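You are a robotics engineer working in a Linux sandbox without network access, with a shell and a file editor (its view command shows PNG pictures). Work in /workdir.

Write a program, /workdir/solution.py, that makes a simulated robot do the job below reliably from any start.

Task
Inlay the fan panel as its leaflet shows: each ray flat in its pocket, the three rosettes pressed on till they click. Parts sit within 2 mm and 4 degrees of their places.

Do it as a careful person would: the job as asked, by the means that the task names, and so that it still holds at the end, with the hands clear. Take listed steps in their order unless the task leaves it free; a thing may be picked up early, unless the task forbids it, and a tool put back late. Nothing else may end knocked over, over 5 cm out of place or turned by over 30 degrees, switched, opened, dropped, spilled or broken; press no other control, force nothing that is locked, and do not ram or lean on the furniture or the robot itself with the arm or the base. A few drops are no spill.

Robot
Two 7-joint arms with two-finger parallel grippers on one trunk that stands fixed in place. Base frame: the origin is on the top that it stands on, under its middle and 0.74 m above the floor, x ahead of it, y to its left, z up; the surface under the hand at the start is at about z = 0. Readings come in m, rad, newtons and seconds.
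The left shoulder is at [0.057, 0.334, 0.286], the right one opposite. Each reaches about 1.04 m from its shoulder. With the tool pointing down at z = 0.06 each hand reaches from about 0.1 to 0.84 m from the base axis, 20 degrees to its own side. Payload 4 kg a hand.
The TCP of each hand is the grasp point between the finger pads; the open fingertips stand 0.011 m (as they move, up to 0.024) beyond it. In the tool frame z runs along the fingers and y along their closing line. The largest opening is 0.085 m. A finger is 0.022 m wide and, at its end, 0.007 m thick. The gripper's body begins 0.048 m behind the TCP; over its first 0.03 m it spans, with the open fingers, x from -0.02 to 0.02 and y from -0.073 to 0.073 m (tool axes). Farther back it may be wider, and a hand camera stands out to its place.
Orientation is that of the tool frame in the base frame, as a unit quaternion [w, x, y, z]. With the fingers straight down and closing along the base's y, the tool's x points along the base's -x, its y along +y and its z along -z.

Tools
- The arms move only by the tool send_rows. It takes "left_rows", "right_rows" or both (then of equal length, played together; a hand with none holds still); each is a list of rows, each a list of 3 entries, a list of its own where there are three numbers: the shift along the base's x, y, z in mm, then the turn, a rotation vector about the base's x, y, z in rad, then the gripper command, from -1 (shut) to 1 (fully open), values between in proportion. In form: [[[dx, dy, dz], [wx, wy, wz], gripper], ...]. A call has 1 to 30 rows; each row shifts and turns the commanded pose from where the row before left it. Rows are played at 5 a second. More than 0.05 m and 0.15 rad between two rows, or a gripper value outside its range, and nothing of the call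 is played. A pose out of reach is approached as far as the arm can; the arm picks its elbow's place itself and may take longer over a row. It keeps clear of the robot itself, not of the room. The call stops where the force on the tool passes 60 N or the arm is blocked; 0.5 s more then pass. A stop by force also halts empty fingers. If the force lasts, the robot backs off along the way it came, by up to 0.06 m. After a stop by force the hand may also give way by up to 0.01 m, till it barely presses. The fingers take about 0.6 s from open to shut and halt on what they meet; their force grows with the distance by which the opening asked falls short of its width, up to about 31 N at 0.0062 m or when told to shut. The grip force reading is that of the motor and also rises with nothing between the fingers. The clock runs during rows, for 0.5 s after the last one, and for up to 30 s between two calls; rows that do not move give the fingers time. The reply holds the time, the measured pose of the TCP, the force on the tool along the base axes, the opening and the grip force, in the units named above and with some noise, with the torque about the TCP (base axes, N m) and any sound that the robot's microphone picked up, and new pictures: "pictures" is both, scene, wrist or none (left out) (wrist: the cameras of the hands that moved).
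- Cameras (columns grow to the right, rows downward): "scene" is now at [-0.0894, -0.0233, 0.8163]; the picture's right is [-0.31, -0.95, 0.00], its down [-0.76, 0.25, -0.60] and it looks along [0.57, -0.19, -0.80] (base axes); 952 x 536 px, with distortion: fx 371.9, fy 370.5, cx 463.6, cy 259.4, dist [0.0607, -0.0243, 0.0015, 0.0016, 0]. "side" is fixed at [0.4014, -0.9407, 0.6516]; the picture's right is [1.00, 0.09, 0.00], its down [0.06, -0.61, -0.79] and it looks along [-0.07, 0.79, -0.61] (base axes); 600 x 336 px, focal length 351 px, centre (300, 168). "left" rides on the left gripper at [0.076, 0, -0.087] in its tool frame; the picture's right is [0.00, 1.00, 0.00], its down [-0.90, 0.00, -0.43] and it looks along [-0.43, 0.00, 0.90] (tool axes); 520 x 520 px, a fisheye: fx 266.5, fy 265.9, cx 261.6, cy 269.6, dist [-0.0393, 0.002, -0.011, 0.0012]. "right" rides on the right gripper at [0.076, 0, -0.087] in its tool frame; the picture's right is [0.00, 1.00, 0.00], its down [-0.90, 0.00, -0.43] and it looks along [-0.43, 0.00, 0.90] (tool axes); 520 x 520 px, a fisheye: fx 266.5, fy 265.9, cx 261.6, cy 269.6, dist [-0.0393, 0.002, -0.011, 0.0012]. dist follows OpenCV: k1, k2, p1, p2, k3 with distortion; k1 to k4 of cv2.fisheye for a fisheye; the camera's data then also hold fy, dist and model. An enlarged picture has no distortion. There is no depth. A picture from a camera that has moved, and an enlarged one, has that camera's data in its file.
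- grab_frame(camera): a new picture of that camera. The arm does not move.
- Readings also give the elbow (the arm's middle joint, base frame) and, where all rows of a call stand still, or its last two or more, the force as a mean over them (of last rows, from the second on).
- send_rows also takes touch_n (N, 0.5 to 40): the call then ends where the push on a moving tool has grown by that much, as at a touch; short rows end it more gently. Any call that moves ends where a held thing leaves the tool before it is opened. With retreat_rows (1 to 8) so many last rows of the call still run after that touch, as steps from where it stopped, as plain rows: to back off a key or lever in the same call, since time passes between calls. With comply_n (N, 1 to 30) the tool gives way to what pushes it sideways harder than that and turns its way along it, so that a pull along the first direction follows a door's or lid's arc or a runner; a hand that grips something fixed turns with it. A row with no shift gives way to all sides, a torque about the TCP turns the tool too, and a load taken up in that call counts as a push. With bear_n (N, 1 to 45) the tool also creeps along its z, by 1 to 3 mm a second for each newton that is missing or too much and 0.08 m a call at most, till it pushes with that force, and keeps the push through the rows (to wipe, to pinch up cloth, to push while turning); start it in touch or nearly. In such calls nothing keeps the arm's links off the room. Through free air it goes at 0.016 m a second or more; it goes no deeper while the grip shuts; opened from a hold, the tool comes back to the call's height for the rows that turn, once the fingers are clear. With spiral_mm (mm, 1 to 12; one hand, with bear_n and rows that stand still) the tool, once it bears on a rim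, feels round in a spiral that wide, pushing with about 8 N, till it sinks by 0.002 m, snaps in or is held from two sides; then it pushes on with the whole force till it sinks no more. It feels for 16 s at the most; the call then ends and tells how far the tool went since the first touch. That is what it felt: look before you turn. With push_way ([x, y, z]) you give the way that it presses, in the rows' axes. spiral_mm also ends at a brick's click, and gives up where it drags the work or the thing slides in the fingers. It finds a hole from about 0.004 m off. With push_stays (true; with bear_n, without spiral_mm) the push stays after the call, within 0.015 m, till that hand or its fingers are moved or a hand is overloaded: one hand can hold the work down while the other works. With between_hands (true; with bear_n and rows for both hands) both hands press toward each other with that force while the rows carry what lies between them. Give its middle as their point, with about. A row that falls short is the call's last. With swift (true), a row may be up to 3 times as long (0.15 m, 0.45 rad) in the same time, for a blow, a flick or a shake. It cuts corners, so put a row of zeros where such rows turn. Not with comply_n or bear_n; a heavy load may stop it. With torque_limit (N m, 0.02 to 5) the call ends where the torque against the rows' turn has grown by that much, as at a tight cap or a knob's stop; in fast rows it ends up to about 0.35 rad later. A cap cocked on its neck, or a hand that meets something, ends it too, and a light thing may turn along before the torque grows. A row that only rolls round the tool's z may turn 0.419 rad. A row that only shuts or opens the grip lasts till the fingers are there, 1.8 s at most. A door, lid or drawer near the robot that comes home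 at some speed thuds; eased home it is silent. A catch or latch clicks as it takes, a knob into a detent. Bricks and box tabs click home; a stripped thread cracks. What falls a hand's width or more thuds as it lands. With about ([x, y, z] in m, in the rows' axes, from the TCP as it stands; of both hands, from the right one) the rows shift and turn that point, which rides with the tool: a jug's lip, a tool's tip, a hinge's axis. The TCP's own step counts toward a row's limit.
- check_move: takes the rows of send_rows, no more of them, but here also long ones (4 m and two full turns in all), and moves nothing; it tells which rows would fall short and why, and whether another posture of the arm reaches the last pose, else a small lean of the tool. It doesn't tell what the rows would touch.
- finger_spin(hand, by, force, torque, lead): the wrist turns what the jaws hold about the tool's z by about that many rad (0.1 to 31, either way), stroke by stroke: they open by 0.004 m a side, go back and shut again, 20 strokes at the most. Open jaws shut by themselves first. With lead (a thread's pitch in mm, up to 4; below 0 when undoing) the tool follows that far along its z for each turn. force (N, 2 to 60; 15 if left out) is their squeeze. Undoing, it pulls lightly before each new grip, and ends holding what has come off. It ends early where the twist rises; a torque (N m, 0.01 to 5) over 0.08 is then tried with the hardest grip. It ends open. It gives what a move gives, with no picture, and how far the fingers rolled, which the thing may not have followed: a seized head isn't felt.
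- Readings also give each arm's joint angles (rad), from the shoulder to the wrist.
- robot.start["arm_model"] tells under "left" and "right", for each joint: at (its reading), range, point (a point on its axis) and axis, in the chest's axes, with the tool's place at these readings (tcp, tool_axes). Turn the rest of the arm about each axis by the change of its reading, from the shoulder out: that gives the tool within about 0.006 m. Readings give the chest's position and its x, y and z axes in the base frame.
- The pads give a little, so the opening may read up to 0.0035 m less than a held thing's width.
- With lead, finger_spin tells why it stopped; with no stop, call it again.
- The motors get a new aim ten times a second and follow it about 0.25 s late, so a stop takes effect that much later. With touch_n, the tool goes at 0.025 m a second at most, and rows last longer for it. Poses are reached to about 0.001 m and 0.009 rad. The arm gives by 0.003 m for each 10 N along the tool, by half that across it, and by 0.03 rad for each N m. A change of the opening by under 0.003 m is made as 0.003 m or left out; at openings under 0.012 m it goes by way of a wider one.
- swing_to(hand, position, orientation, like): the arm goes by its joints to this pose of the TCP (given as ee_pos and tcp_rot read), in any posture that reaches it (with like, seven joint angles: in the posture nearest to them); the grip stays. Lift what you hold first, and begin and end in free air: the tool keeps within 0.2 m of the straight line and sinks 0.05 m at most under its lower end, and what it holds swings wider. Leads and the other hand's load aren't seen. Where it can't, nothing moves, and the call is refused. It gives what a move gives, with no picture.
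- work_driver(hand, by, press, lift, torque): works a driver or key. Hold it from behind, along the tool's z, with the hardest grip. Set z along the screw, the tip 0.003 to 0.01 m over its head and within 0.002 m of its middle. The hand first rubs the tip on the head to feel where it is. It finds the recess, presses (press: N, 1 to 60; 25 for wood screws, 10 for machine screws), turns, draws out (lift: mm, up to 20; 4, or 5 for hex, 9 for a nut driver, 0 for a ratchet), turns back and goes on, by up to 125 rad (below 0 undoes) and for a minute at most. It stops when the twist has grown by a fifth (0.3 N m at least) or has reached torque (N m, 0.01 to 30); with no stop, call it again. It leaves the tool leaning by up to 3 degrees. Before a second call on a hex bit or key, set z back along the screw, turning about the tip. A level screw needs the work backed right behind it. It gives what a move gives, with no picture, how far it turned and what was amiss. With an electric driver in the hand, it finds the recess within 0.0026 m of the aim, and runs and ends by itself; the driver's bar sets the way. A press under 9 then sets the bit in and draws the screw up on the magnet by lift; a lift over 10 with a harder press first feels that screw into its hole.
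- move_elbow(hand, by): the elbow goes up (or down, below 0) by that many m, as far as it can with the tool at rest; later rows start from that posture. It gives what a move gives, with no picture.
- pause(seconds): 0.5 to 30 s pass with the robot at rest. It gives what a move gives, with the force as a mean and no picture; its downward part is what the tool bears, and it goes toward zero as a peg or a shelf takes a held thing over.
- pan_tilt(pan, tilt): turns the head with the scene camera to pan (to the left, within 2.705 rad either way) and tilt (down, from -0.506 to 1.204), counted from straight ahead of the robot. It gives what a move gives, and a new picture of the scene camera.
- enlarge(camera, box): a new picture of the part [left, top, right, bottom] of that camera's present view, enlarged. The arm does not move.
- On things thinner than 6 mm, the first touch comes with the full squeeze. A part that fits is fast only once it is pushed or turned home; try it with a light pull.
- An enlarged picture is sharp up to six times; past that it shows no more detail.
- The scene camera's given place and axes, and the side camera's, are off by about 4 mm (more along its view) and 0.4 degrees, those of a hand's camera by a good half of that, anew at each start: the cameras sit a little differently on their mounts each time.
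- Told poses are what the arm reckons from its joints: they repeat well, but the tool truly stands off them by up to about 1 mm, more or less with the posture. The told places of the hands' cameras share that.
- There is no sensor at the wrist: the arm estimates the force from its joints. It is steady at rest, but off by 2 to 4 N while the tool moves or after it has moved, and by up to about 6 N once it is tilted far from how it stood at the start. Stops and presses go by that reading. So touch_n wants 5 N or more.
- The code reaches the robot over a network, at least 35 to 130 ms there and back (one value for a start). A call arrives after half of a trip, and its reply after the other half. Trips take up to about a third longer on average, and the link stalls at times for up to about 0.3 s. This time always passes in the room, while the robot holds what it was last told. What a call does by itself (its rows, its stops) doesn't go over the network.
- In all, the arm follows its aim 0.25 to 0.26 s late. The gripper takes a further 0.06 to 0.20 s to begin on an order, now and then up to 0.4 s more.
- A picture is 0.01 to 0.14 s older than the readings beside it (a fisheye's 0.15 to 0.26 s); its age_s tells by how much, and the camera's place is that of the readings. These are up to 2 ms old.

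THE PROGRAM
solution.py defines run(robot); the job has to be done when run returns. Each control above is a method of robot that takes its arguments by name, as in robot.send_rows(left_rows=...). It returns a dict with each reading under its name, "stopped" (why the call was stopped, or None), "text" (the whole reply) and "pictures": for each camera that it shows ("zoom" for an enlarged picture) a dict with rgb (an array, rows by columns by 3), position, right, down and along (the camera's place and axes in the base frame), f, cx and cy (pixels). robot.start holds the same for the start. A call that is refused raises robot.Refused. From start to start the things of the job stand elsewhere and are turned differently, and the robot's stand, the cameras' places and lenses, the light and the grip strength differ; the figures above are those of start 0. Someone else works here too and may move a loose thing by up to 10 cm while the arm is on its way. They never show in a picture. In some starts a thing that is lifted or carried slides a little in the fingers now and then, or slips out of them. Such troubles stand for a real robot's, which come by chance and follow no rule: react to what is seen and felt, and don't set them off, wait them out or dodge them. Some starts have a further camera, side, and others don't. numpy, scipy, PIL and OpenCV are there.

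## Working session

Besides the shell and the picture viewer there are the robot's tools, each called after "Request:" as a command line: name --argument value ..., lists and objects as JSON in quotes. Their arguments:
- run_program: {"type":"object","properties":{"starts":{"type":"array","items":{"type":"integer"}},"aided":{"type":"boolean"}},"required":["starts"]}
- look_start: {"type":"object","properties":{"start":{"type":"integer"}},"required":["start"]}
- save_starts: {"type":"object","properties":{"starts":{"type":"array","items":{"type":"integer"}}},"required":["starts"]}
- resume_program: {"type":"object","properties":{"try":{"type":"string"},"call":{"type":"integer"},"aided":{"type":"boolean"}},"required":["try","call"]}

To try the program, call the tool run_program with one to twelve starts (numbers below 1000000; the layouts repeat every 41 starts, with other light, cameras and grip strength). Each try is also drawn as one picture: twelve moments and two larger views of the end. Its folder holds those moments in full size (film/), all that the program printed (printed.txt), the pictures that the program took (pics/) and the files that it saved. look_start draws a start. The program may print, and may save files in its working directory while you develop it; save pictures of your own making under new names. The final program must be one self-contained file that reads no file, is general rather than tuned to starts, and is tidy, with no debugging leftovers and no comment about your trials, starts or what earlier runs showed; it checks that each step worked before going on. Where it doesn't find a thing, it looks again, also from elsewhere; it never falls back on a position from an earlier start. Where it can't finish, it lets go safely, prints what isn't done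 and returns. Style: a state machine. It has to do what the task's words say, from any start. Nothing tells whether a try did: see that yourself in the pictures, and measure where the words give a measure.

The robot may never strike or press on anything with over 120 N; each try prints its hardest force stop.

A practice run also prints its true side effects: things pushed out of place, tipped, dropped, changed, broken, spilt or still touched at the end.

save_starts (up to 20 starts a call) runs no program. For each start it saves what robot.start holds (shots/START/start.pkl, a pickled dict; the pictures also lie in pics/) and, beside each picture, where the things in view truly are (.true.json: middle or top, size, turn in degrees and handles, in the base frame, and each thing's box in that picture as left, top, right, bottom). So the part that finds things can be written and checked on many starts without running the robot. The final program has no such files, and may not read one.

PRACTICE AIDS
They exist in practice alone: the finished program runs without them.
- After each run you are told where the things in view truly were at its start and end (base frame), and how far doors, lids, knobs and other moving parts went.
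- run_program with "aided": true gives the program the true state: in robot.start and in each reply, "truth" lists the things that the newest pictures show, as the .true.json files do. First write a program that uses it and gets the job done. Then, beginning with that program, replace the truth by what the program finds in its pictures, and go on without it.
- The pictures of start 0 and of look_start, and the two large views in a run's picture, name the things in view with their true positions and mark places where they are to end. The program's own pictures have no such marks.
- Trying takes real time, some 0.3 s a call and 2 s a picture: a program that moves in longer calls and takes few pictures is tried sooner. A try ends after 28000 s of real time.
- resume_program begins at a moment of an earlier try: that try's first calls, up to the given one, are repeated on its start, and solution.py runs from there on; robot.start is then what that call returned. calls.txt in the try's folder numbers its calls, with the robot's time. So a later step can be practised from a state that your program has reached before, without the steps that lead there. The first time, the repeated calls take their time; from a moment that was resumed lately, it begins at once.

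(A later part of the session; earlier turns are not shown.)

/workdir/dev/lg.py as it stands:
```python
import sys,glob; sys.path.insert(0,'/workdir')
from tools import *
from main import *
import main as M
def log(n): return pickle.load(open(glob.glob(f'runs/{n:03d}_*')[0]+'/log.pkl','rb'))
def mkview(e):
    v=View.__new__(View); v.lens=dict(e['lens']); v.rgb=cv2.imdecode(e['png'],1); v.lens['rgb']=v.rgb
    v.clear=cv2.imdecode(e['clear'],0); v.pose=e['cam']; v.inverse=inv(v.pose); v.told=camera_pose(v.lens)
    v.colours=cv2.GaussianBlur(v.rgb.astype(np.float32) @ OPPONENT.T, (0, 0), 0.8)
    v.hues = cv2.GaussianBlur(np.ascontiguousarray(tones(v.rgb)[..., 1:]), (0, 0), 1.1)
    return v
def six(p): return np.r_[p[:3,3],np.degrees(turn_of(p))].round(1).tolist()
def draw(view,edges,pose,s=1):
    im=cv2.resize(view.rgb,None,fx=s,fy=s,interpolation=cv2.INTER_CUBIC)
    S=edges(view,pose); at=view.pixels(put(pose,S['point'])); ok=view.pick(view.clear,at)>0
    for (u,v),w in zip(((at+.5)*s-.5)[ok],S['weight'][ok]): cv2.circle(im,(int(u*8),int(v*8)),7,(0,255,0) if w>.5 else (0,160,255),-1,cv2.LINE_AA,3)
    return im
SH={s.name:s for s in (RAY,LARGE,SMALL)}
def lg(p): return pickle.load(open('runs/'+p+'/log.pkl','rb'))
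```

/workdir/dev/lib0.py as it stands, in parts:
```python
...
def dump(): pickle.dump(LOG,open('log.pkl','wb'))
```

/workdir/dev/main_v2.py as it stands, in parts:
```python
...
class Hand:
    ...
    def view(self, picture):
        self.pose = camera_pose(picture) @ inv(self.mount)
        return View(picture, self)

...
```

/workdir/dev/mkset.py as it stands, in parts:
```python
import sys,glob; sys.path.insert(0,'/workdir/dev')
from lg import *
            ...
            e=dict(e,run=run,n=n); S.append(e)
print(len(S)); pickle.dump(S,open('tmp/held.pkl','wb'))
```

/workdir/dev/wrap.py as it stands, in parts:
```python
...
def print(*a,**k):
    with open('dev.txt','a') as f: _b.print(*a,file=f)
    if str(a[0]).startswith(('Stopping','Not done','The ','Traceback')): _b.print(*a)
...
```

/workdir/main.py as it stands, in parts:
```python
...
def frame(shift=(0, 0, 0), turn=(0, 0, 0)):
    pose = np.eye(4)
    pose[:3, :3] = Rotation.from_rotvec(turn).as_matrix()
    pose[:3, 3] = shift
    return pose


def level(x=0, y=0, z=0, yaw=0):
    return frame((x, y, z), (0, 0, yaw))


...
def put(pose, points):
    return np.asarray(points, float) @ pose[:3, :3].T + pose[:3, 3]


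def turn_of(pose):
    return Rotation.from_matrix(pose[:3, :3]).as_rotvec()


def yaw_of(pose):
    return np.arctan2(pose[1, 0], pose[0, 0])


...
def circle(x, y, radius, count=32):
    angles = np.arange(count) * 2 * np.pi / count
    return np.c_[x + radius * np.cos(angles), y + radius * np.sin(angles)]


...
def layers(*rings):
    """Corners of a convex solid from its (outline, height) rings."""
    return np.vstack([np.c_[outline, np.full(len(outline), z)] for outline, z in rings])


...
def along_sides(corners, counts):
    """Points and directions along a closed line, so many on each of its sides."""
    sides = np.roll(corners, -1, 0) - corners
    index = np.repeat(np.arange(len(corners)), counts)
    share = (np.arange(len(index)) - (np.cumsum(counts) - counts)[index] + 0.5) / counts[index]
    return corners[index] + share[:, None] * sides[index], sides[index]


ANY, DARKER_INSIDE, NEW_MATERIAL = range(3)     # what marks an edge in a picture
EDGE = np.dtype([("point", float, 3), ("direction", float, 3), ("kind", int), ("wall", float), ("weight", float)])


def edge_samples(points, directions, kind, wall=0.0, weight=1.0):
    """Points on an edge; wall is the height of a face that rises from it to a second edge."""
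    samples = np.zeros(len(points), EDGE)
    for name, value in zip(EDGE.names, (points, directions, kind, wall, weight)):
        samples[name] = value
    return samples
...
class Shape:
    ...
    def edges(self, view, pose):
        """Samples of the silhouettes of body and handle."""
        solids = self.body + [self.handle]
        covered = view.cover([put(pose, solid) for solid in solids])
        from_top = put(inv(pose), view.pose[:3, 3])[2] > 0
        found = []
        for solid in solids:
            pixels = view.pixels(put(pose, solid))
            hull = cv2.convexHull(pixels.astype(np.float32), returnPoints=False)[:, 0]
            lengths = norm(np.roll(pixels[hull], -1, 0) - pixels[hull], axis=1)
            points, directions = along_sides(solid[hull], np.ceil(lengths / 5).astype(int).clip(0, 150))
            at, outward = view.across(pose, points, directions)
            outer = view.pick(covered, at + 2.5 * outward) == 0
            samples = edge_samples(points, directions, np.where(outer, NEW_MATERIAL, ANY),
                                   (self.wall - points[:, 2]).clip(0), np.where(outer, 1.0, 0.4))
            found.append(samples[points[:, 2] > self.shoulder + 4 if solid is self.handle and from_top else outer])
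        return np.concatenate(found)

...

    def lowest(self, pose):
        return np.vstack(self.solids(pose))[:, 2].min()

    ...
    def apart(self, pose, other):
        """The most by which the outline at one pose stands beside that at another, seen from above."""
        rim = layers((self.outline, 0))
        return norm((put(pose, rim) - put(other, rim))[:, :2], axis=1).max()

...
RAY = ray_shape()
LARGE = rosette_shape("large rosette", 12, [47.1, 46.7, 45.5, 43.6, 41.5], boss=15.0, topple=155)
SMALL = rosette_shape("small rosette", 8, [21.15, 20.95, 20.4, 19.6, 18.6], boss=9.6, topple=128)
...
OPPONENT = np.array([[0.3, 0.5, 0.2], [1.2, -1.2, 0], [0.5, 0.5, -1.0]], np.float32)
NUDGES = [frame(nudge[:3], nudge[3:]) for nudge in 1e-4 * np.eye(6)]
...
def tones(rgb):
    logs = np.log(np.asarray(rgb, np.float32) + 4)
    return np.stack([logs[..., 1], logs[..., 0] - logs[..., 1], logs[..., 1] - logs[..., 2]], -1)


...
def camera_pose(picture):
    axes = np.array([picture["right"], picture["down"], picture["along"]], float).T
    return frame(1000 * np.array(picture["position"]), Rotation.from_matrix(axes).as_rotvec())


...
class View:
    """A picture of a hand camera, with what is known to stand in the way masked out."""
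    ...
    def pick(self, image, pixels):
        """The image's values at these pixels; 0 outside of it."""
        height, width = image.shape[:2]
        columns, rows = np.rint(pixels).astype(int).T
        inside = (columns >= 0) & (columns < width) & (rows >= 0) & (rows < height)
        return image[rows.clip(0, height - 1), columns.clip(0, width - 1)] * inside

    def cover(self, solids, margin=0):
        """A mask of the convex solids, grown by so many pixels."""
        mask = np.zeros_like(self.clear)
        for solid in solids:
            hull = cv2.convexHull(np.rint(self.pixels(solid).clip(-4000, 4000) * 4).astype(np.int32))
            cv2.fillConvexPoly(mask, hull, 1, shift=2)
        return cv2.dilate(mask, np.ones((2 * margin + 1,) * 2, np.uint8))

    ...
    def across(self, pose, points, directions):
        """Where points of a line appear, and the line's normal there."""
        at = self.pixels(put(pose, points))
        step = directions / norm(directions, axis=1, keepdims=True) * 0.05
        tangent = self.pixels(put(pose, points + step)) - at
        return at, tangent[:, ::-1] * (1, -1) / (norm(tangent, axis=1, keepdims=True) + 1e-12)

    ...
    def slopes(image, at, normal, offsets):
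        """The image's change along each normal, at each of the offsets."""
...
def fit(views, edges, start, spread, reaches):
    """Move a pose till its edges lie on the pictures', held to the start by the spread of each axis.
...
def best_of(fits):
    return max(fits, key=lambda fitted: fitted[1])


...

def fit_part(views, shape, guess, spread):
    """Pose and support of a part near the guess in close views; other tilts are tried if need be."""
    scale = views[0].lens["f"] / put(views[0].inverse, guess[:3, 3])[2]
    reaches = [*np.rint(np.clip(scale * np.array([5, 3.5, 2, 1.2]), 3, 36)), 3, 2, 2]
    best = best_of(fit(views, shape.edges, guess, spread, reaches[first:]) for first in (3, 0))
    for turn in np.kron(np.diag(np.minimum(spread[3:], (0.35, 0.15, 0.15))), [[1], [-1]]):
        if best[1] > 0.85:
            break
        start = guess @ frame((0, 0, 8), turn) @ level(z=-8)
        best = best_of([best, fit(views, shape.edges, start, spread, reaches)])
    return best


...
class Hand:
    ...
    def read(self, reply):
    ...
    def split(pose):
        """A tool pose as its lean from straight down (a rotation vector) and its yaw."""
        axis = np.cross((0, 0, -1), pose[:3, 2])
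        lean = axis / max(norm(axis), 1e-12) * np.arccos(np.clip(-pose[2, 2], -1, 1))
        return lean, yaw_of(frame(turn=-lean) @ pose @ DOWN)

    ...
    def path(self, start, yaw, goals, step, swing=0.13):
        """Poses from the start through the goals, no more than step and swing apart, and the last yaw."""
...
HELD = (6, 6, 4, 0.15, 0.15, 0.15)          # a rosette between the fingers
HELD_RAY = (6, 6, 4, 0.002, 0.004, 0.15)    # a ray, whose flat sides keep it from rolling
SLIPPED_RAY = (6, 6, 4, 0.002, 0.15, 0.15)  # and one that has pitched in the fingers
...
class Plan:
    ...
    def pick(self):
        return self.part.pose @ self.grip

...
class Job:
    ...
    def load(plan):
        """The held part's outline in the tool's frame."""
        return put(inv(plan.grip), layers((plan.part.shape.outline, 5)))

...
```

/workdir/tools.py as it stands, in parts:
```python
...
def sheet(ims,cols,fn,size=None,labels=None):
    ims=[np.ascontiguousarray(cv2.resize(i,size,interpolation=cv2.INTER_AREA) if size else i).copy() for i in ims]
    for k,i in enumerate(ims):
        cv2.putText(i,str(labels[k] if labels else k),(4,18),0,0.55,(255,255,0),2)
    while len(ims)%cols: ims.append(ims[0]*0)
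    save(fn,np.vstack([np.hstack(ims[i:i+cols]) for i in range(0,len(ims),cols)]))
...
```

View /workdir/v.png

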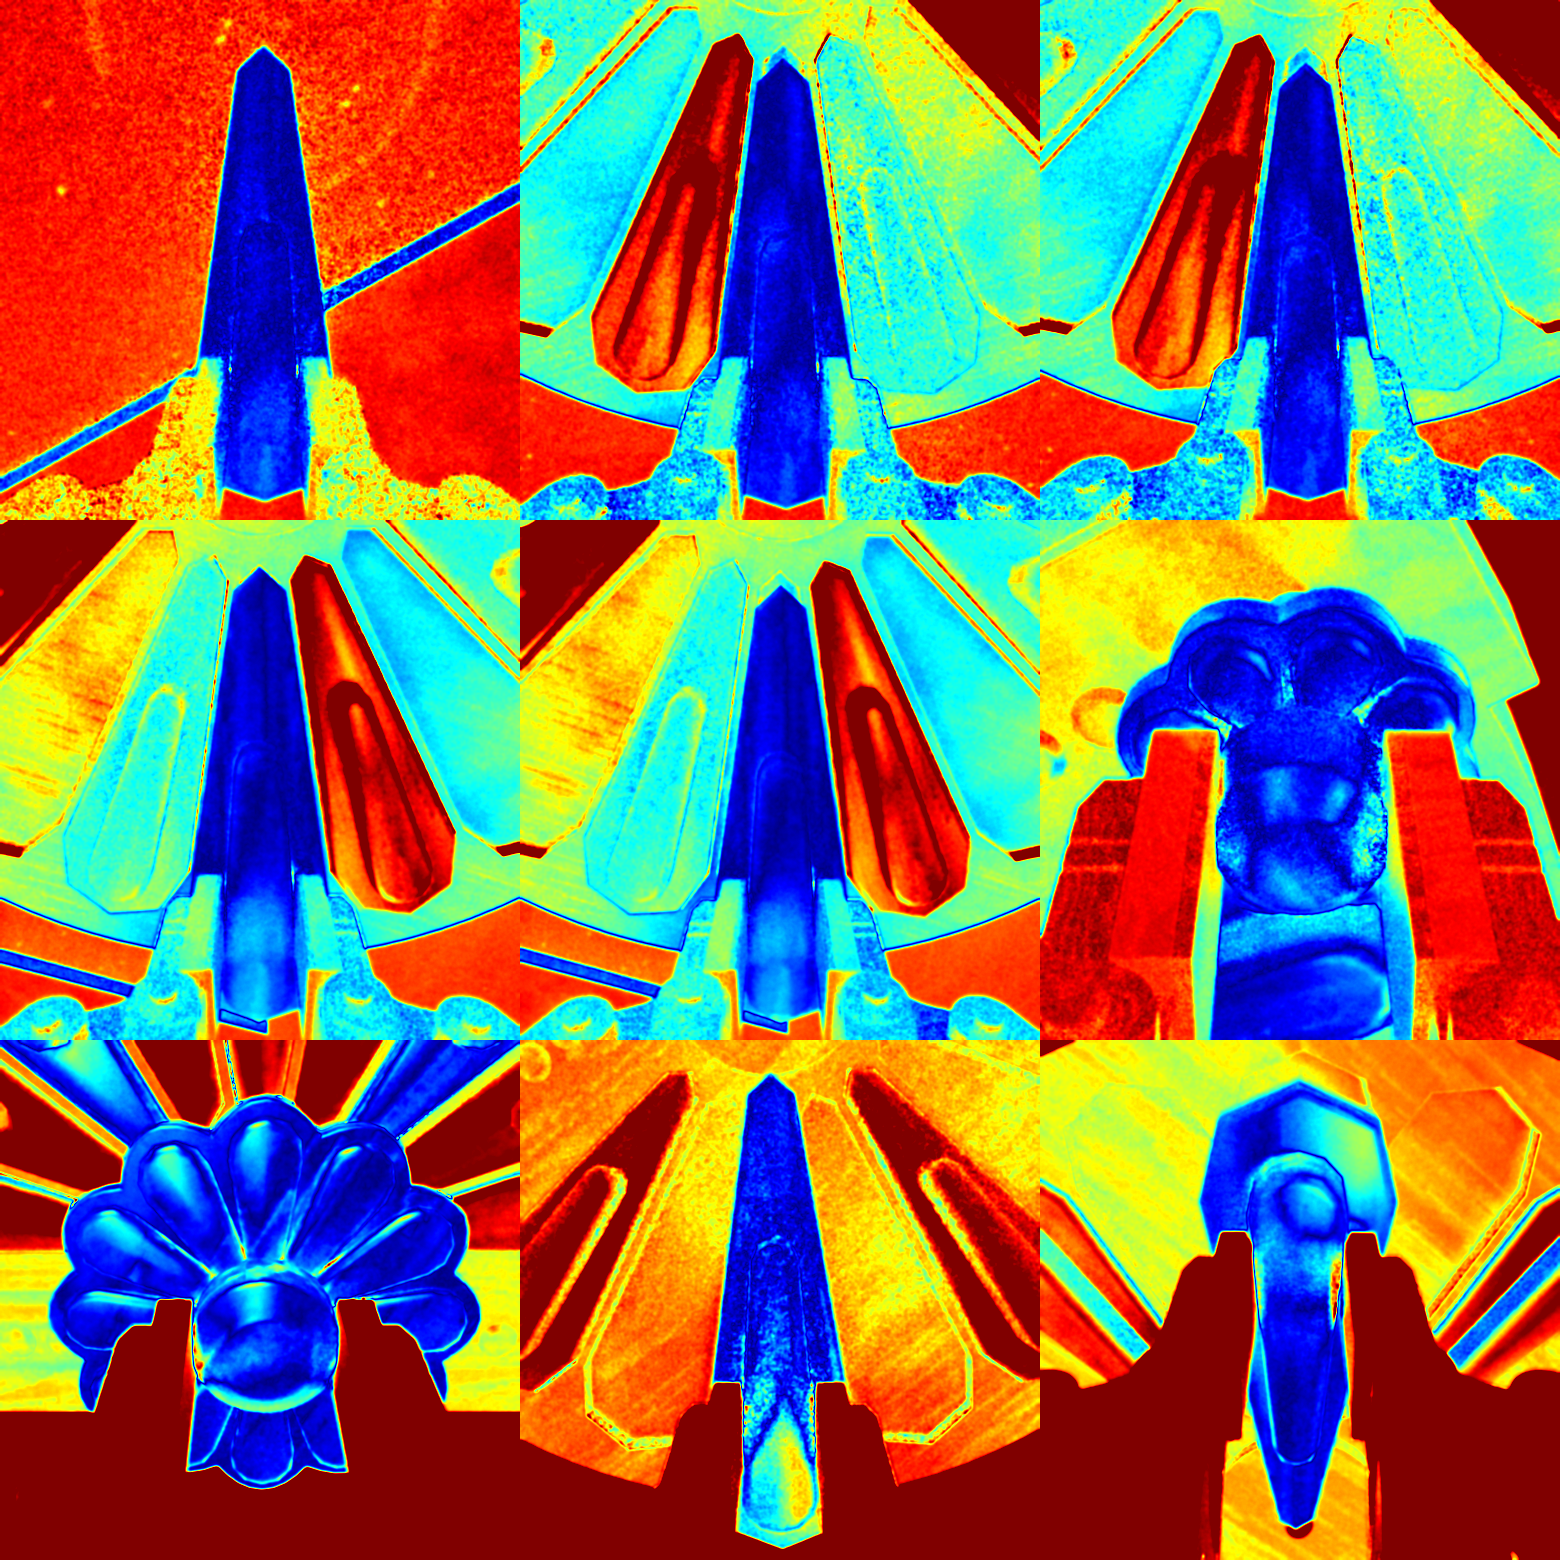

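```bash
cd /workdir; python3 - <<'E'
import re
s=open('main.py').read()
s=s.replace('''EDGE = np.dtype([("point", float, 3), ("direction", float, 3), ("kind", int), ("wall", float), ("weight", float)])


def edge_samples(points, directions, kind, wall=0.0, weight=1.0):
    """Points on an edge; wall is the height of a face that rises from it to a second edge."""
    samples = np.zeros(len(points), EDGE)
    for name, value in zip(EDGE.names, (points, directions, kind, wall, weight)):
''','''EDGE = np.dtype([("point", float, 3), ("direction", float, 3), ("kind", int), ("wall", float), ("weight", float),
                 ("hue", float, 2)])


def edge_samples(points, directions, kind, wall=0.0, weight=1.0, hue=0.0):
    """Points on an edge; wall is the height of a face that rises from it to a second edge, hue that of its body."""
    samples = np.zeros(len(points), EDGE)
    for name, value in zip(EDGE.names, (points, directions, kind, wall, weight, hue)):
''')
s=s.replace('''        found = []
        for solid in solids:
            pixels = view.pixels(put(pose, solid))''','''        hue = view.median(view.hues, self.face(pose))
        found = []
        for solid in solids:
            pixels = view.pixels(put(pose, solid))''')
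s=s.replace("np.where(outer, 1.0, 0.4))","np.where(outer, 1.0, 0.4), hue)")
s=s.replace('''    def lowest(self, pose):''','''    def face(self, pose):
        """Spots all over the part's face."""
        return put(pose, layers(*[(self.outline * share, self.wall) for share in (0.2, 0.35, 0.5, 0.65, 0.8)]))

    def lowest(self, pose):''')
s=s.replace('''    def cover(self, solids, margin=0):''','''    def median(self, image, points):
        """The image's median over those of the points that are in sight; NaN if they are too few."""
        pixels = self.pixels(points)
        columns, rows = np.rint(pixels[self.pick(self.clear, pixels) > 0]).astype(int).T
        return np.median(image[rows, columns], 0) if len(rows) >= 5 else np.full(image.shape[2], np.nan)

    def cover(self, solids, margin=0):''')
open('tmp/m2.py','w').write(s)
E
cat > dev/t_var.py <<'E'
import sys; sys.path.insert(0,'/workdir/dev'); sys.path.insert(0,'/workdir/tmp')
import pickle, numpy as np, cv2, time
cv2.setNumThreads(1)
import m2 as M
from m2 import *
var=sys.argv[1]; args=[float(a) for a in sys.argv[2:]]
def profiles(image, at, normal, offsets):
    tangent = normal[:, ::-1] * (-1, 1)
    offsets = np.r_[offsets[0] - 0.5, offsets, offsets[-1] + 0.5]
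    grid = (at[:, None, None] + offsets[:, None, None] * normal[:, None, None] + np.arange(-2, 3)[:, None] * tangent[:, None, None]).reshape(len(at), -1, 2)
    return cv2.remap(image, grid.astype(np.float32), None, cv2.INTER_CUBIC, borderMode=cv2.BORDER_REPLICATE).reshape(len(at), len(offsets), 5, -1).mean(2)
def seek(self, pose, samples, reach):
    at, normal = self.across(pose, samples["point"], samples["direction"])
    seen = self.pick(self.clear, at) > 0
    samples, at, normal = samples[seen], at[seen], normal[seen]
    if len(samples) < 25: return None
    offsets = np.arange(-reach - 0.5, reach + 0.51, 0.5)
    kind = samples["kind"][:, None]
    slope = self.slopes(self.colours, at, normal, offsets)
    size = np.where(kind == DARKER_INSIDE, (-slope[..., 0]).clip(0), norm(slope, axis=2))
    wall_top = self.pixels(put(pose, samples["point"] + samples["wall"][:, None] * (0, 0, 1)))
    hue, second = (norm(self.slopes(self.hues, line, normal, offsets), axis=2) for line in (at, wall_top))
    merit = np.where(kind == NEW_MATERIAL, np.sqrt(size) * (hue + np.minimum(second, 2 * hue)), size)
    own=samples['hue'][:,None]; trust=1
    if var=='inside':
        inner=profiles(self.hues,at-args[1]*normal,normal,offsets)[:,1:-1]
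        trust=np.where(kind==NEW_MATERIAL,np.nan_to_num(1/(1+(norm(inner-own,axis=2)/args[0])**args[2]),nan=1),1)
        merit=merit*trust
    before, peak, after = size[:, :-2], size[:, 1:-1], size[:, 2:]
    merit = merit[:, 1:-1] * (peak > before) * (peak >= after) * np.exp(-0.5 * (offsets[1:-1] / reach) ** 2)
    best = np.arange(len(at)), merit.argmax(1)
    fine = 0.25 * (before - after)[best] / np.minimum((before - 2 * peak + after)[best], -1e-6)
    real = (merit[best] > 0) & ((kind[:, 0] != NEW_MATERIAL) | (hue[:, 1:-1][best] > 0.012))
    if var=='inside' and len(args)>3: real=real&(trust[:,1:-1][best]>args[3])
    shifts = [((self.pixels(put(pose @ nudge, samples["point"])) - at) * normal).sum(1) / 1e-4 for nudge in NUDGES]
    return samples, np.stack(shifts, 1), offsets[1:-1][best[1]] + fine.clip(-0.5, 0.5), peak[best] * real
if var!='old': View.seek=seek
def mkview(e):
    v=View.__new__(View); v.lens=dict(e['lens']); v.rgb=cv2.imdecode(e['png'],1); v.lens['rgb']=v.rgb
    v.clear=cv2.imdecode(e['clear'],0); v.pose=e['cam']; v.inverse=inv(v.pose); v.told=camera_pose(v.lens)
    v.colours=cv2.GaussianBlur(v.rgb.astype(np.float32) @ OPPONENT.T, (0, 0), 0.8)
    v.hues = cv2.GaussianBlur(np.ascontiguousarray(tones(v.rgb)[..., 1:]), (0, 0), 1.1)
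    return v
SH={s.name:s for s in (RAY,LARGE,SMALL)}
def held(view,shape,g):
    pose, support = fit_part([view], shape, g, HELD_RAY if shape is RAY else HELD)
    if shape is RAY and support < 0.8:
        slipped = fit_part([view], shape, g, SLIPPED_RAY)
        if slipped[1] > support + 0.1: pose, support = slipped
    return pose,support
S=pickle.load(open('tmp/heldsub.pkl','rb')); rng=np.random.default_rng(0); R=[]; t0=time.time()
for e in S:
    sh=SH[e['kind']]; v=mkview(e); c=e['true']; row=[]
    base=e['guess']
    for k in range(2):
        g=base if k==0 else e['ref']@frame((rng.uniform(-5,5),0,rng.uniform(-3,3)),(0,0,0 if sh is RAY else rng.uniform(-.15,.15)))
        p,s=held(v,sh,g); d=c-put(p,(0,0,11.5)); row+=[norm(d[:2]),abs(d[2]),s]
        if k==0: row.append(sh.apart(p,e['pose']))
    R.append(row)
R=np.array(R); pickle.dump(R,open(f'tmp/var_{"_".join(sys.argv[1:])}.pkl','wb'))
good=np.array([e['good'] for e in S])
bad=lambda a,b:(R[:,a]>2.8)|(R[:,b]>3)
print(sys.argv[1:],len(S),'gross logged',bad(0,1).sum(),'shaken',bad(4,5).sum(),'lowsup',(R[:,2]<0.55).sum(),(R[:,6]<0.55).sum(),'sup of right %.3f p5 %.2f of wrong %.2f'%(R[~bad(0,1),2].mean(),np.percentile(R[~bad(0,1),2],5),np.r_[R[bad(0,1),2],R[bad(4,5),6]].mean()),'drift on good p50 %.2f p95 %.2f'%tuple(np.percentile(R[good,3],[50,95])),'t %.0f'%(time.time()-t0))
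E
cat > dev/x.py <<'E'
import sys; sys.path.insert(0,'/workdir/dev')
from lg import *
S=pickle.load(open('tmp/held.pkl','rb')); out=[]; seen=set(); rng=np.random.default_rng(0)
for e in S:
    key=(e['run'],e['hand']['pose'].tobytes())
    if key in seen: continue
    seen.add(key); sh=SH[e['kind']]
    tr=[t for t in e['hand']['truth'] if sh.name in t['name'] and 'board' not in t['name'] and norm(1000*np.array(t['centre'])-put(e['guess'],(0,0,11.5)))<16]
    if not tr or e['hand']['opening']<8: continue
    c=1000*np.array(tr[0]['centre']); d=c-put(e['pose'],(0,0,11.5))
    e['true']=c; e['good']=norm(d[:2])<2.2 and abs(d[2])<2 and e['support']>0.85
    e['ref']=e['pose'] if e['good'] else level(*(c-(0,0,11.5)),yaw_of(e['pose'])); e['wood']=tr[0]['name']
    e['hand']=dict(e['hand'],truth=None)
    if not e['good'] or (e['state']!='grasp' and rng.random()<(0.7 if 'lime' in e['wood'] else 0.25)) or rng.random()<0.08: out.append(e)
print(len(out),sum(e['good'] for e in out)); pickle.dump(out,open('tmp/heldsub.pkl','wb'))
E
python3 dev/x.py; export OMP_NUM_THREADS=1 OPENBLAS_NUM_THREADS=1; python3 dev/t_var.py old & python3 dev/t_var.py inside 0.1 2.5 4; wait
```

```text
396 187
['old'] 396 gross logged 52 shaken 57 lowsup 0 9 sup of right 0.898 p5 0.75 of wrong 0.83 drift on good p50 0.00 p95 0.68 t 202
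['inside', '0.1', '2.5', '4'] 396 gross logged 31 shaken 54 lowsup 0 19 sup of right 0.898 p5 0.73 of wrong 0.81 drift on good p50 0.01 p95 0.76 t 244
```

```bash
cd /workdir; cat > dev/x2.py <<'E'
import pickle,sys,numpy as np
S=pickle.load(open('tmp/heldsub.pkl','rb')); Rs=[pickle.load(open(f'tmp/var_{a}.pkl','rb')) for a in sys.argv[1:]]
for i,e in enumerate(S):
    r=Rs[-1][i]
    if r[0]>2.8 or r[1]>3 or r[4]>2.8 or r[5]>3: print(i,e['run'],e['n'],e['state'],e['wood'][:8],*[' | %.1f %.1f %.2f ; %.1f %.1f %.2f'%tuple(R[i][[0,1,2,4,5,6]]) for R in Rs])
E
python3 dev/x2.py old inside_0.1_2.5_4
```

```text
45 017_start4 69 align cherry r  | 1.8 0.3 0.99 ; 5.8 8.1 0.89  | 1.8 0.3 0.99 ; 5.8 8.1 0.89
83 017_start5 158 carry small ro  | 1.6 0.0 0.95 ; 1.6 0.0 0.95  | 1.6 0.0 0.95 ; 4.5 2.3 0.51
88 024_start1 16 align walnut r  | 1.0 0.3 0.85 ; 1.0 0.3 0.83  | 1.0 0.4 0.81 ; 3.8 1.7 0.66
100 024_start1 109 check small ro  | 0.9 1.3 0.84 ; 0.8 1.3 0.84  | 0.9 1.3 0.83 ; 2.9 2.4 0.58
102 024_start20 13 grasp walnut r  | 3.6 0.9 0.97 ; 3.6 0.9 0.96  | 3.6 0.9 0.96 ; 3.6 0.9 0.96
103 024_start20 14 carry walnut r  | 3.2 0.4 0.92 ; 3.2 0.2 0.92  | 3.2 0.4 0.90 ; 3.2 0.3 0.90
107 024_start20 29 grasp walnut r  | 3.1 0.3 0.92 ; 3.1 0.6 0.96  | 3.1 0.3 0.95 ; 3.1 0.5 0.96
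109 024_start20 32 align walnut r  | 3.3 0.9 0.94 ; 3.5 0.5 0.96  | 3.3 1.4 0.97 ; 3.3 1.3 0.97
110 024_start20 34 carry walnut r  | 2.9 1.1 0.95 ; 2.8 1.4 0.99  | 3.0 1.1 0.88 ; 2.9 1.4 0.98
111 024_start20 36 align walnut r  | 2.1 1.7 0.90 ; 2.5 1.0 0.87  | 2.1 1.7 0.89 ; 2.7 3.4 0.67
117 024_start20 68 grasp cherry r  | 4.6 1.7 0.99 ; 4.8 1.5 0.96  | 4.6 1.7 0.86 ; 4.7 1.5 0.89
118 024_start20 69 carry cherry r  | 4.1 0.1 0.86 ; 4.1 0.1 0.85  | 4.4 1.0 0.86 ; 4.4 0.8 0.84
119 024_start20 71 align cherry r  | 4.5 0.4 0.99 ; 4.5 0.4 0.97  | 4.5 0.4 0.98 ; 4.5 0.3 0.96
120 024_start20 75 grasp lime ray  | 4.0 0.2 0.93 ; 3.9 0.3 0.97  | 4.0 0.2 0.93 ; 3.9 0.3 0.97
122 024_start20 78 align lime ray  | 3.1 1.6 0.90 ; 3.2 2.0 0.86  | 3.1 1.6 0.89 ; 3.1 1.6 0.90
124 024_start20 89 grasp lime ray  | 3.9 0.9 0.99 ; 4.0 0.8 0.99  | 3.9 0.9 0.99 ; 4.0 0.8 0.99
125 024_start20 90 carry lime ray  | 3.1 0.8 1.00 ; 3.1 0.8 1.00  | 3.1 0.8 1.00 ; 3.1 0.8 1.00
126 024_start20 92 align lime ray  | 3.2 0.1 0.97 ; 3.1 0.3 0.98  | 3.2 0.1 0.97 ; 3.2 0.2 0.97
127 024_start20 110 grasp small ro  | 4.9 0.4 0.88 ; 4.9 0.4 0.88  | 4.9 0.4 0.85 ; 4.9 0.4 0.85
128 024_start20 111 carry small ro  | 2.6 0.5 0.73 ; 2.6 0.5 0.75  | 2.9 0.9 0.76 ; 2.9 0.9 0.76
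130 024_start20 116 check small ro  | 2.9 1.4 0.69 ; 2.9 1.4 0.68  | 2.9 1.4 0.70 ; 2.9 1.4 0.69
154 024_start4 101 check small ro  | 1.3 0.5 0.73 ; 4.4 1.9 0.29  | 1.3 0.5 0.75 ; 8.8 9.6 0.30
168 024_start6 83 grasp small ro  | 2.0 0.7 0.83 ; 2.0 0.7 0.83  | 2.1 0.7 0.83 ; 12.1 12.7 0.45
169 024_start6 96 align small ro  | 0.7 1.0 0.85 ; 0.7 1.0 0.85  | 0.7 1.0 0.85 ; 5.0 0.0 0.39
174 026_start1 27 align walnut r  | 1.1 0.9 0.77 ; 1.2 1.9 0.83  | 0.8 1.2 0.80 ; 1.2 3.4 0.82
183 026_start1 94 align small ro  | 1.2 0.3 0.80 ; 3.5 0.9 0.60  | 1.2 0.3 0.80 ; 3.5 0.9 0.61
186 026_start20 13 grasp walnut r  | 2.8 0.3 0.98 ; 2.8 0.6 0.97  | 2.8 0.4 0.94 ; 2.8 0.7 0.96
187 026_start20 14 carry walnut r  | 2.7 0.3 0.87 ; 2.7 0.2 0.85  | 2.8 0.4 0.93 ; 2.8 0.3 0.90
192 026_start20 50 grasp lime ray  | 3.0 0.4 0.99 ; 2.9 0.8 0.98  | 3.0 0.4 0.99 ; 2.9 0.8 0.98
193 026_start20 51 carry lime ray  | 3.0 0.2 1.00 ; 3.0 0.2 0.99  | 3.0 0.2 1.00 ; 3.0 0.2 1.00
194 026_start20 53 align lime ray  | 3.4 1.0 0.98 ; 3.5 2.5 0.87  | 3.4 1.0 0.98 ; 3.4 1.0 0.98
198 026_start20 71 grasp lime ray  | 3.5 0.5 1.00 ; 3.7 0.1 0.99  | 3.5 0.5 1.00 ; 3.7 0.1 0.99
202 026_start20 87 grasp small ro  | 4.3 1.7 0.85 ; 4.3 1.7 0.86  | 4.3 1.7 0.79 ; 8.6 3.3 0.47
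206 026_start20 95 check small ro  | 2.7 0.4 0.87 ; 4.1 1.5 0.49  | 2.7 0.4 0.87 ; 4.1 1.5 0.50
208 026_start20 98 carry small ro  | 3.2 0.7 0.95 ; 3.2 0.7 0.95  | 3.2 0.7 0.95 ; 3.2 0.7 0.95
209 026_start20 100 align small ro  | 3.3 0.3 0.93 ; 3.3 0.3 0.93  | 3.3 0.3 0.95 ; 3.3 0.3 0.95
210 026_start20 103 check small ro  | 4.1 0.2 0.89 ; 4.1 0.2 0.89  | 4.1 0.3 0.87 ; 4.1 0.3 0.86
224 026_start34 100 grasp small ro  | 1.4 0.3 0.94 ; 1.4 0.3 0.94  | 1.4 0.3 0.91 ; 7.4 7.7 0.47
245 026_start38 90 check small ro  | 1.3 1.2 0.69 ; 2.9 2.5 0.56  | 1.3 1.2 0.69 ; 4.4 6.0 0.38
246 026_start38 92 check small ro  | 1.8 0.9 0.70 ; 3.9 2.5 0.57  | 1.8 0.9 0.68 ; 4.9 6.0 0.43
247 026_start38 94 check small ro  | 1.6 1.0 0.70 ; 3.7 2.5 0.58  | 1.6 1.0 0.70 ; 4.6 5.6 0.44
271 037_start10 101 align lime ray  | 7.9 10.4 0.70 ; 0.7 3.6 0.89  | 0.7 3.7 0.89 ; 0.7 3.6 0.89
272 037_start10 104 carry lime ray  | 5.4 8.1 0.80 ; 0.8 3.2 0.95  | 0.8 3.6 0.95 ; 0.8 3.4 0.94
273 037_start10 106 align lime ray  | 6.3 5.0 0.86 ; 1.0 5.7 0.71  | 0.1 4.0 0.89 ; 0.4 0.8 0.98
280 037_start11 36 align walnut r  | 1.0 4.6 0.85 ; 1.0 4.7 0.85  | 0.9 4.5 0.85 ; 0.9 4.6 0.86
316 037_start11 167 check small ro  | 0.9 0.1 0.75 ; 2.9 0.5 0.49  | 0.9 0.1 0.75 ; 3.1 1.0 0.50
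320 037_start11 175 check small ro  | 1.7 0.4 0.75 ; 4.0 2.2 0.50  | 1.7 0.4 0.74 ; 4.0 2.0 0.52
339 037_start12 102 check small ro  | 1.1 0.9 0.81 ; 3.4 1.5 0.63  | 1.1 0.9 0.80 ; 3.4 1.3 0.61
342 037_start13 16 grasp walnut r  | 2.3 0.8 0.91 ; 2.1 0.2 0.95  | 2.3 0.8 0.91 ; 3.1 1.4 0.87
357 037_start13 83 align large ro  | 2.9 0.4 0.98 ; 2.9 0.4 0.98  | 2.9 0.4 0.95 ; 2.9 0.4 0.95
359 037_start13 94 check small ro  | 0.7 0.6 0.79 ; 2.9 1.1 0.52  | 0.7 0.6 0.78 ; 2.9 1.1 0.53
360 037_start13 96 grasp small ro  | 2.6 0.2 0.96 ; 2.6 0.2 0.97  | 2.6 0.2 0.95 ; 4.7 0.1 0.57
361 037_start13 102 check small ro  | 1.2 0.7 0.84 ; 1.2 0.7 0.84  | 1.2 0.7 0.85 ; 3.3 2.0 0.61
362 037_start8 31 grasp walnut r  | 1.1 1.2 0.81 ; 3.1 1.6 0.58  | 1.5 1.6 0.86 ; 4.0 1.1 0.57
376 037_start8 101 check small ro  | 1.2 0.5 0.76 ; 3.8 3.5 0.54  | 1.2 0.5 0.75 ; 5.4 8.9 0.41
```

```bash
cd /workdir; python3 - <<'E'
s=open('dev/t_var.py').read()
s=s.replace("bad=lambda a,b:(R[:,a]>2.8)|(R[:,b]>3)","O=pickle.load(open('tmp/var_old.pkl','rb')); lim=np.where(['start20' in e['run'] for e in S],O[:,0]+1,0).clip(3.0)\nbad=lambda a,b:(R[:,a]>lim)|(R[:,b]>3)")
s=s.replace("SH={s.name","""def fit_part(views, shape, guess, spread):
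    scale = views[0].lens["f"] / put(views[0].inverse, guess[:3, 3])[2]
    reaches = [*np.rint(np.clip(scale * np.array([5, 3.5, 2, 1.2]), 3, 36)), 3, 2, 2]
    best = best_of(fit(views, shape.edges, guess, spread, reaches[first:]) for first in (3, 0))
    for nudge in np.kron(np.diag(np.minimum(spread, (4, 4, 0, 0.35, 0.15, 0.15))), [[1], [-1]]):
        if best[1] > 0.85:
            break
        if norm(nudge) < 0.01: continue
        start = guess @ frame(nudge[:3] + (0, 0, 8), nudge[3:]) @ level(z=-8)
        best = best_of([best, fit(views, shape.edges, start, spread, reaches)])
    return best
SH={s.name""",1)
open('dev/t_var.py','w').write(s)
E
export OMP_NUM_THREADS=1 OPENBLAS_NUM_THREADS=1; python3 dev/t_var.py inside 0.1 2.5 4 0 & python3 dev/t_var.py inside 0.13 2.5 3 0; wait
sed -i 's/if r\[0\]>2.8 or r\[1\]>3 or r\[4\]>2.8 or r\[5\]>3:/lim=max(3,Rs[0][i][0]+1 if "start20" in e["run"] else 0)\n    if r[0]>lim or r[1]>3 or r[4]>lim or r[5]>3:/' dev/x2.py; python3 dev/x2.py old inside_0.13_2.5_3_0 inside_0.1_2.5_4_0
```

```text
['inside', '0.13', '2.5', '3', '0'] 396 gross logged 7 shaken 22 lowsup 0 11 sup of right 0.902 p5 0.74 of wrong 0.72 drift on good p50 0.01 p95 0.77 t 308
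['inside', '0.1', '2.5', '4', '0'] 396 gross logged 4 shaken 24 lowsup 0 16 sup of right 0.899 p5 0.74 of wrong 0.66 drift on good p50 0.01 p95 0.76 t 319
45 017_start4 69 align cherry r  | 1.8 0.3 0.99 ; 5.8 8.1 0.89  | 1.8 0.3 0.99 ; 5.8 8.1 0.89  | 1.8 0.3 0.99 ; 5.8 8.1 0.89
83 017_start5 158 carry small ro  | 1.6 0.0 0.95 ; 1.6 0.0 0.95  | 1.6 0.0 0.95 ; 1.6 0.0 0.95  | 1.6 0.0 0.95 ; 4.5 2.3 0.51
111 024_start20 36 align walnut r  | 2.1 1.7 0.90 ; 2.5 1.0 0.87  | 2.1 1.7 0.90 ; 2.1 1.7 0.90  | 2.1 1.7 0.89 ; 2.7 3.3 0.65
154 024_start4 101 check small ro  | 1.3 0.5 0.73 ; 4.4 1.9 0.29  | 1.3 0.5 0.76 ; 6.8 6.1 0.34  | 1.3 0.5 0.75 ; 8.8 9.6 0.30
168 024_start6 83 grasp small ro  | 2.0 0.7 0.83 ; 2.0 0.7 0.83  | 2.1 0.7 0.83 ; 2.1 0.7 0.82  | 2.1 0.7 0.83 ; 12.1 12.7 0.45
169 024_start6 96 align small ro  | 0.7 1.0 0.85 ; 0.7 1.0 0.85  | 0.7 1.0 0.85 ; 5.0 0.1 0.40  | 0.7 1.0 0.85 ; 5.0 0.0 0.39
174 026_start1 27 align walnut r  | 1.1 0.9 0.77 ; 1.2 1.9 0.83  | 1.0 1.1 0.77 ; 1.2 3.2 0.80  | 0.8 1.2 0.80 ; 1.2 3.4 0.82
202 026_start20 87 grasp small ro  | 4.3 1.7 0.85 ; 4.3 1.7 0.86  | 4.3 1.7 0.83 ; 4.3 1.7 0.84  | 4.3 1.7 0.79 ; 9.1 3.9 0.52
206 026_start20 95 check small ro  | 2.7 0.4 0.87 ; 4.1 1.5 0.49  | 2.7 0.4 0.87 ; 4.1 1.5 0.49  | 2.7 0.4 0.87 ; 4.1 1.5 0.50
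224 026_start34 100 grasp small ro  | 1.4 0.3 0.94 ; 1.4 0.3 0.94  | 1.4 0.3 0.92 ; 1.4 0.3 0.92  | 1.4 0.3 0.91 ; 7.4 7.7 0.47
245 026_start38 90 check small ro  | 1.3 1.2 0.69 ; 2.9 2.5 0.56  | 1.3 1.2 0.68 ; 3.0 3.0 0.50  | 1.3 1.2 0.69 ; 4.4 6.0 0.38
246 026_start38 92 check small ro  | 1.8 0.9 0.70 ; 3.9 2.5 0.57  | 1.8 0.9 0.69 ; 3.9 2.5 0.57  | 1.8 0.9 0.68 ; 4.5 4.5 0.51
247 026_start38 94 check small ro  | 1.6 1.0 0.70 ; 3.7 2.5 0.58  | 1.6 1.0 0.70 ; 3.7 1.9 0.52  | 1.6 1.0 0.70 ; 3.7 2.4 0.59
271 037_start10 101 align lime ray  | 7.9 10.4 0.70 ; 0.7 3.6 0.89  | 0.7 3.7 0.90 ; 0.7 3.6 0.89  | 0.7 3.7 0.89 ; 0.7 3.6 0.89
272 037_start10 104 carry lime ray  | 5.4 8.1 0.80 ; 0.8 3.2 0.95  | 0.8 3.6 0.95 ; 0.8 3.4 0.94  | 0.8 3.6 0.95 ; 0.8 3.4 0.94
273 037_start10 106 align lime ray  | 6.3 5.0 0.86 ; 1.0 5.7 0.71  | 0.1 4.0 0.89 ; 0.2 4.1 0.81  | 0.1 4.0 0.89 ; 0.2 4.1 0.82
280 037_start11 36 align walnut r  | 1.0 4.6 0.85 ; 1.0 4.7 0.85  | 0.9 4.5 0.85 ; 0.9 4.6 0.86  | 0.9 4.5 0.85 ; 0.9 4.6 0.86
316 037_start11 167 check small ro  | 0.9 0.1 0.75 ; 2.9 0.5 0.49  | 0.9 0.1 0.74 ; 3.1 0.9 0.50  | 0.9 0.1 0.75 ; 3.1 0.9 0.50
339 037_start12 102 check small ro  | 1.1 0.9 0.81 ; 3.4 1.5 0.63  | 1.1 0.9 0.81 ; 3.4 1.5 0.62  | 1.1 0.9 0.80 ; 3.4 1.4 0.61
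342 037_start13 16 grasp walnut r  | 2.3 0.8 0.91 ; 2.1 0.2 0.95  | 2.3 0.8 0.91 ; 3.1 1.4 0.87  | 2.3 0.8 0.91 ; 3.1 1.4 0.87
360 037_start13 96 grasp small ro  | 2.6 0.2 0.96 ; 2.6 0.2 0.97  | 2.6 0.2 0.95 ; 4.7 0.1 0.60  | 2.6 0.2 0.95 ; 4.7 0.0 0.62
361 037_start13 102 check small ro  | 1.2 0.7 0.84 ; 1.2 0.7 0.84  | 1.2 0.7 0.84 ; 3.3 2.0 0.61  | 1.2 0.7 0.85 ; 3.3 2.0 0.61
362 037_start8 31 grasp walnut r  | 1.1 1.2 0.81 ; 3.1 1.6 0.58  | 1.5 1.6 0.83 ; 7.1 10.0 0.71  | 1.5 1.6 0.86 ; 7.3 10.3 0.70
376 037_start8 101 check small ro  | 1.2 0.5 0.76 ; 3.8 3.5 0.54  | 1.2 0.5 0.75 ; 5.4 8.9 0.42  | 1.2 0.5 0.75 ; 5.4 8.9 0.41
```

```bash
cd /workdir; cat > dev/x3.py <<'E'
import sys; sys.argv=['x','inside','0.12','2.5','4','0']
src=open('dev/t_var.py').read().split("S=pickle.load")[0]; exec(src)
sys.path.insert(0,'/workdir'); from tools import sheet
S=pickle.load(open('tmp/heldsub.pkl','rb')); rng=np.random.default_rng(0); ims=[]
def draw(im,view,sh,pose,col):
    s=sh.edges(view,pose); at=view.pixels(put(pose,s['point'])); ok=view.pick(view.clear,at)>0
    for u,v in at[ok]: cv2.circle(im,(int(u*8),int(v*8)),8,col,-1,cv2.LINE_AA,3)
for i,e in enumerate(S):
    sh=SH[e['kind']]
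    nud=frame((rng.uniform(-5,5),0,rng.uniform(-3,3)),(0,0,0 if sh is RAY else rng.uniform(-.15,.15))); g=e['ref']@nud
    if i not in (169,206,154,339,362,45): continue
    v=mkview(e); p,s=held(v,sh,g); im=v.rgb.copy(); draw(im,v,sh,g,(255,0,0)); draw(im,v,sh,p,(0,255,0)); ims.append(im)
    d=inv(e['ref'])@p; print(i,np.r_[nud[:3,3],np.degrees(turn_of(nud))].round(1),'->',np.r_[d[:3,3],np.degrees(turn_of(d))].round(1),round(s,2),v.lens['f']/put(v.inverse,g[:3,3])[2])
sheet(ims,3,'v.png',(520,520),['']*len(ims))
E
python3 dev/x3.py
```

```text
45 [4.3 0.  2.8 0.  0.  0. ] -> [ 5.   0.   8.3  0.  -0.  -0. ] 0.89 3.775096069542013
154 [-3.4  0.   2.3  0.   0.   5. ] -> [-5.2 -3.9 -6.3  0.4 -2.3 -0.4] 0.34 8.719003248298929
169 [ 4.8  0.  -2.4  0.   0.  -0.8] -> [ 0.7  0.6 -2.3  3.2  3.4  1.9] 0.55 8.50222438338543
206 [-1.3  0.   0.5  0.   0.   1.1] -> [-2.6  2.1 -1.4  1.9 -5.1  0. ] 0.49 8.420466618815167
339 [-2.5  0.   1.6  0.   0.   4.4] -> [-0.7  2.1 -1.4 -6.3  0.3 -0. ] 0.62 8.522664082884797
362 [-4.2  0.  -0.7  0.   0.   0. ] -> [  3.1  -7.   -9.6  -0.  -17.1   6. ] 0.69 3.872703806495958
```

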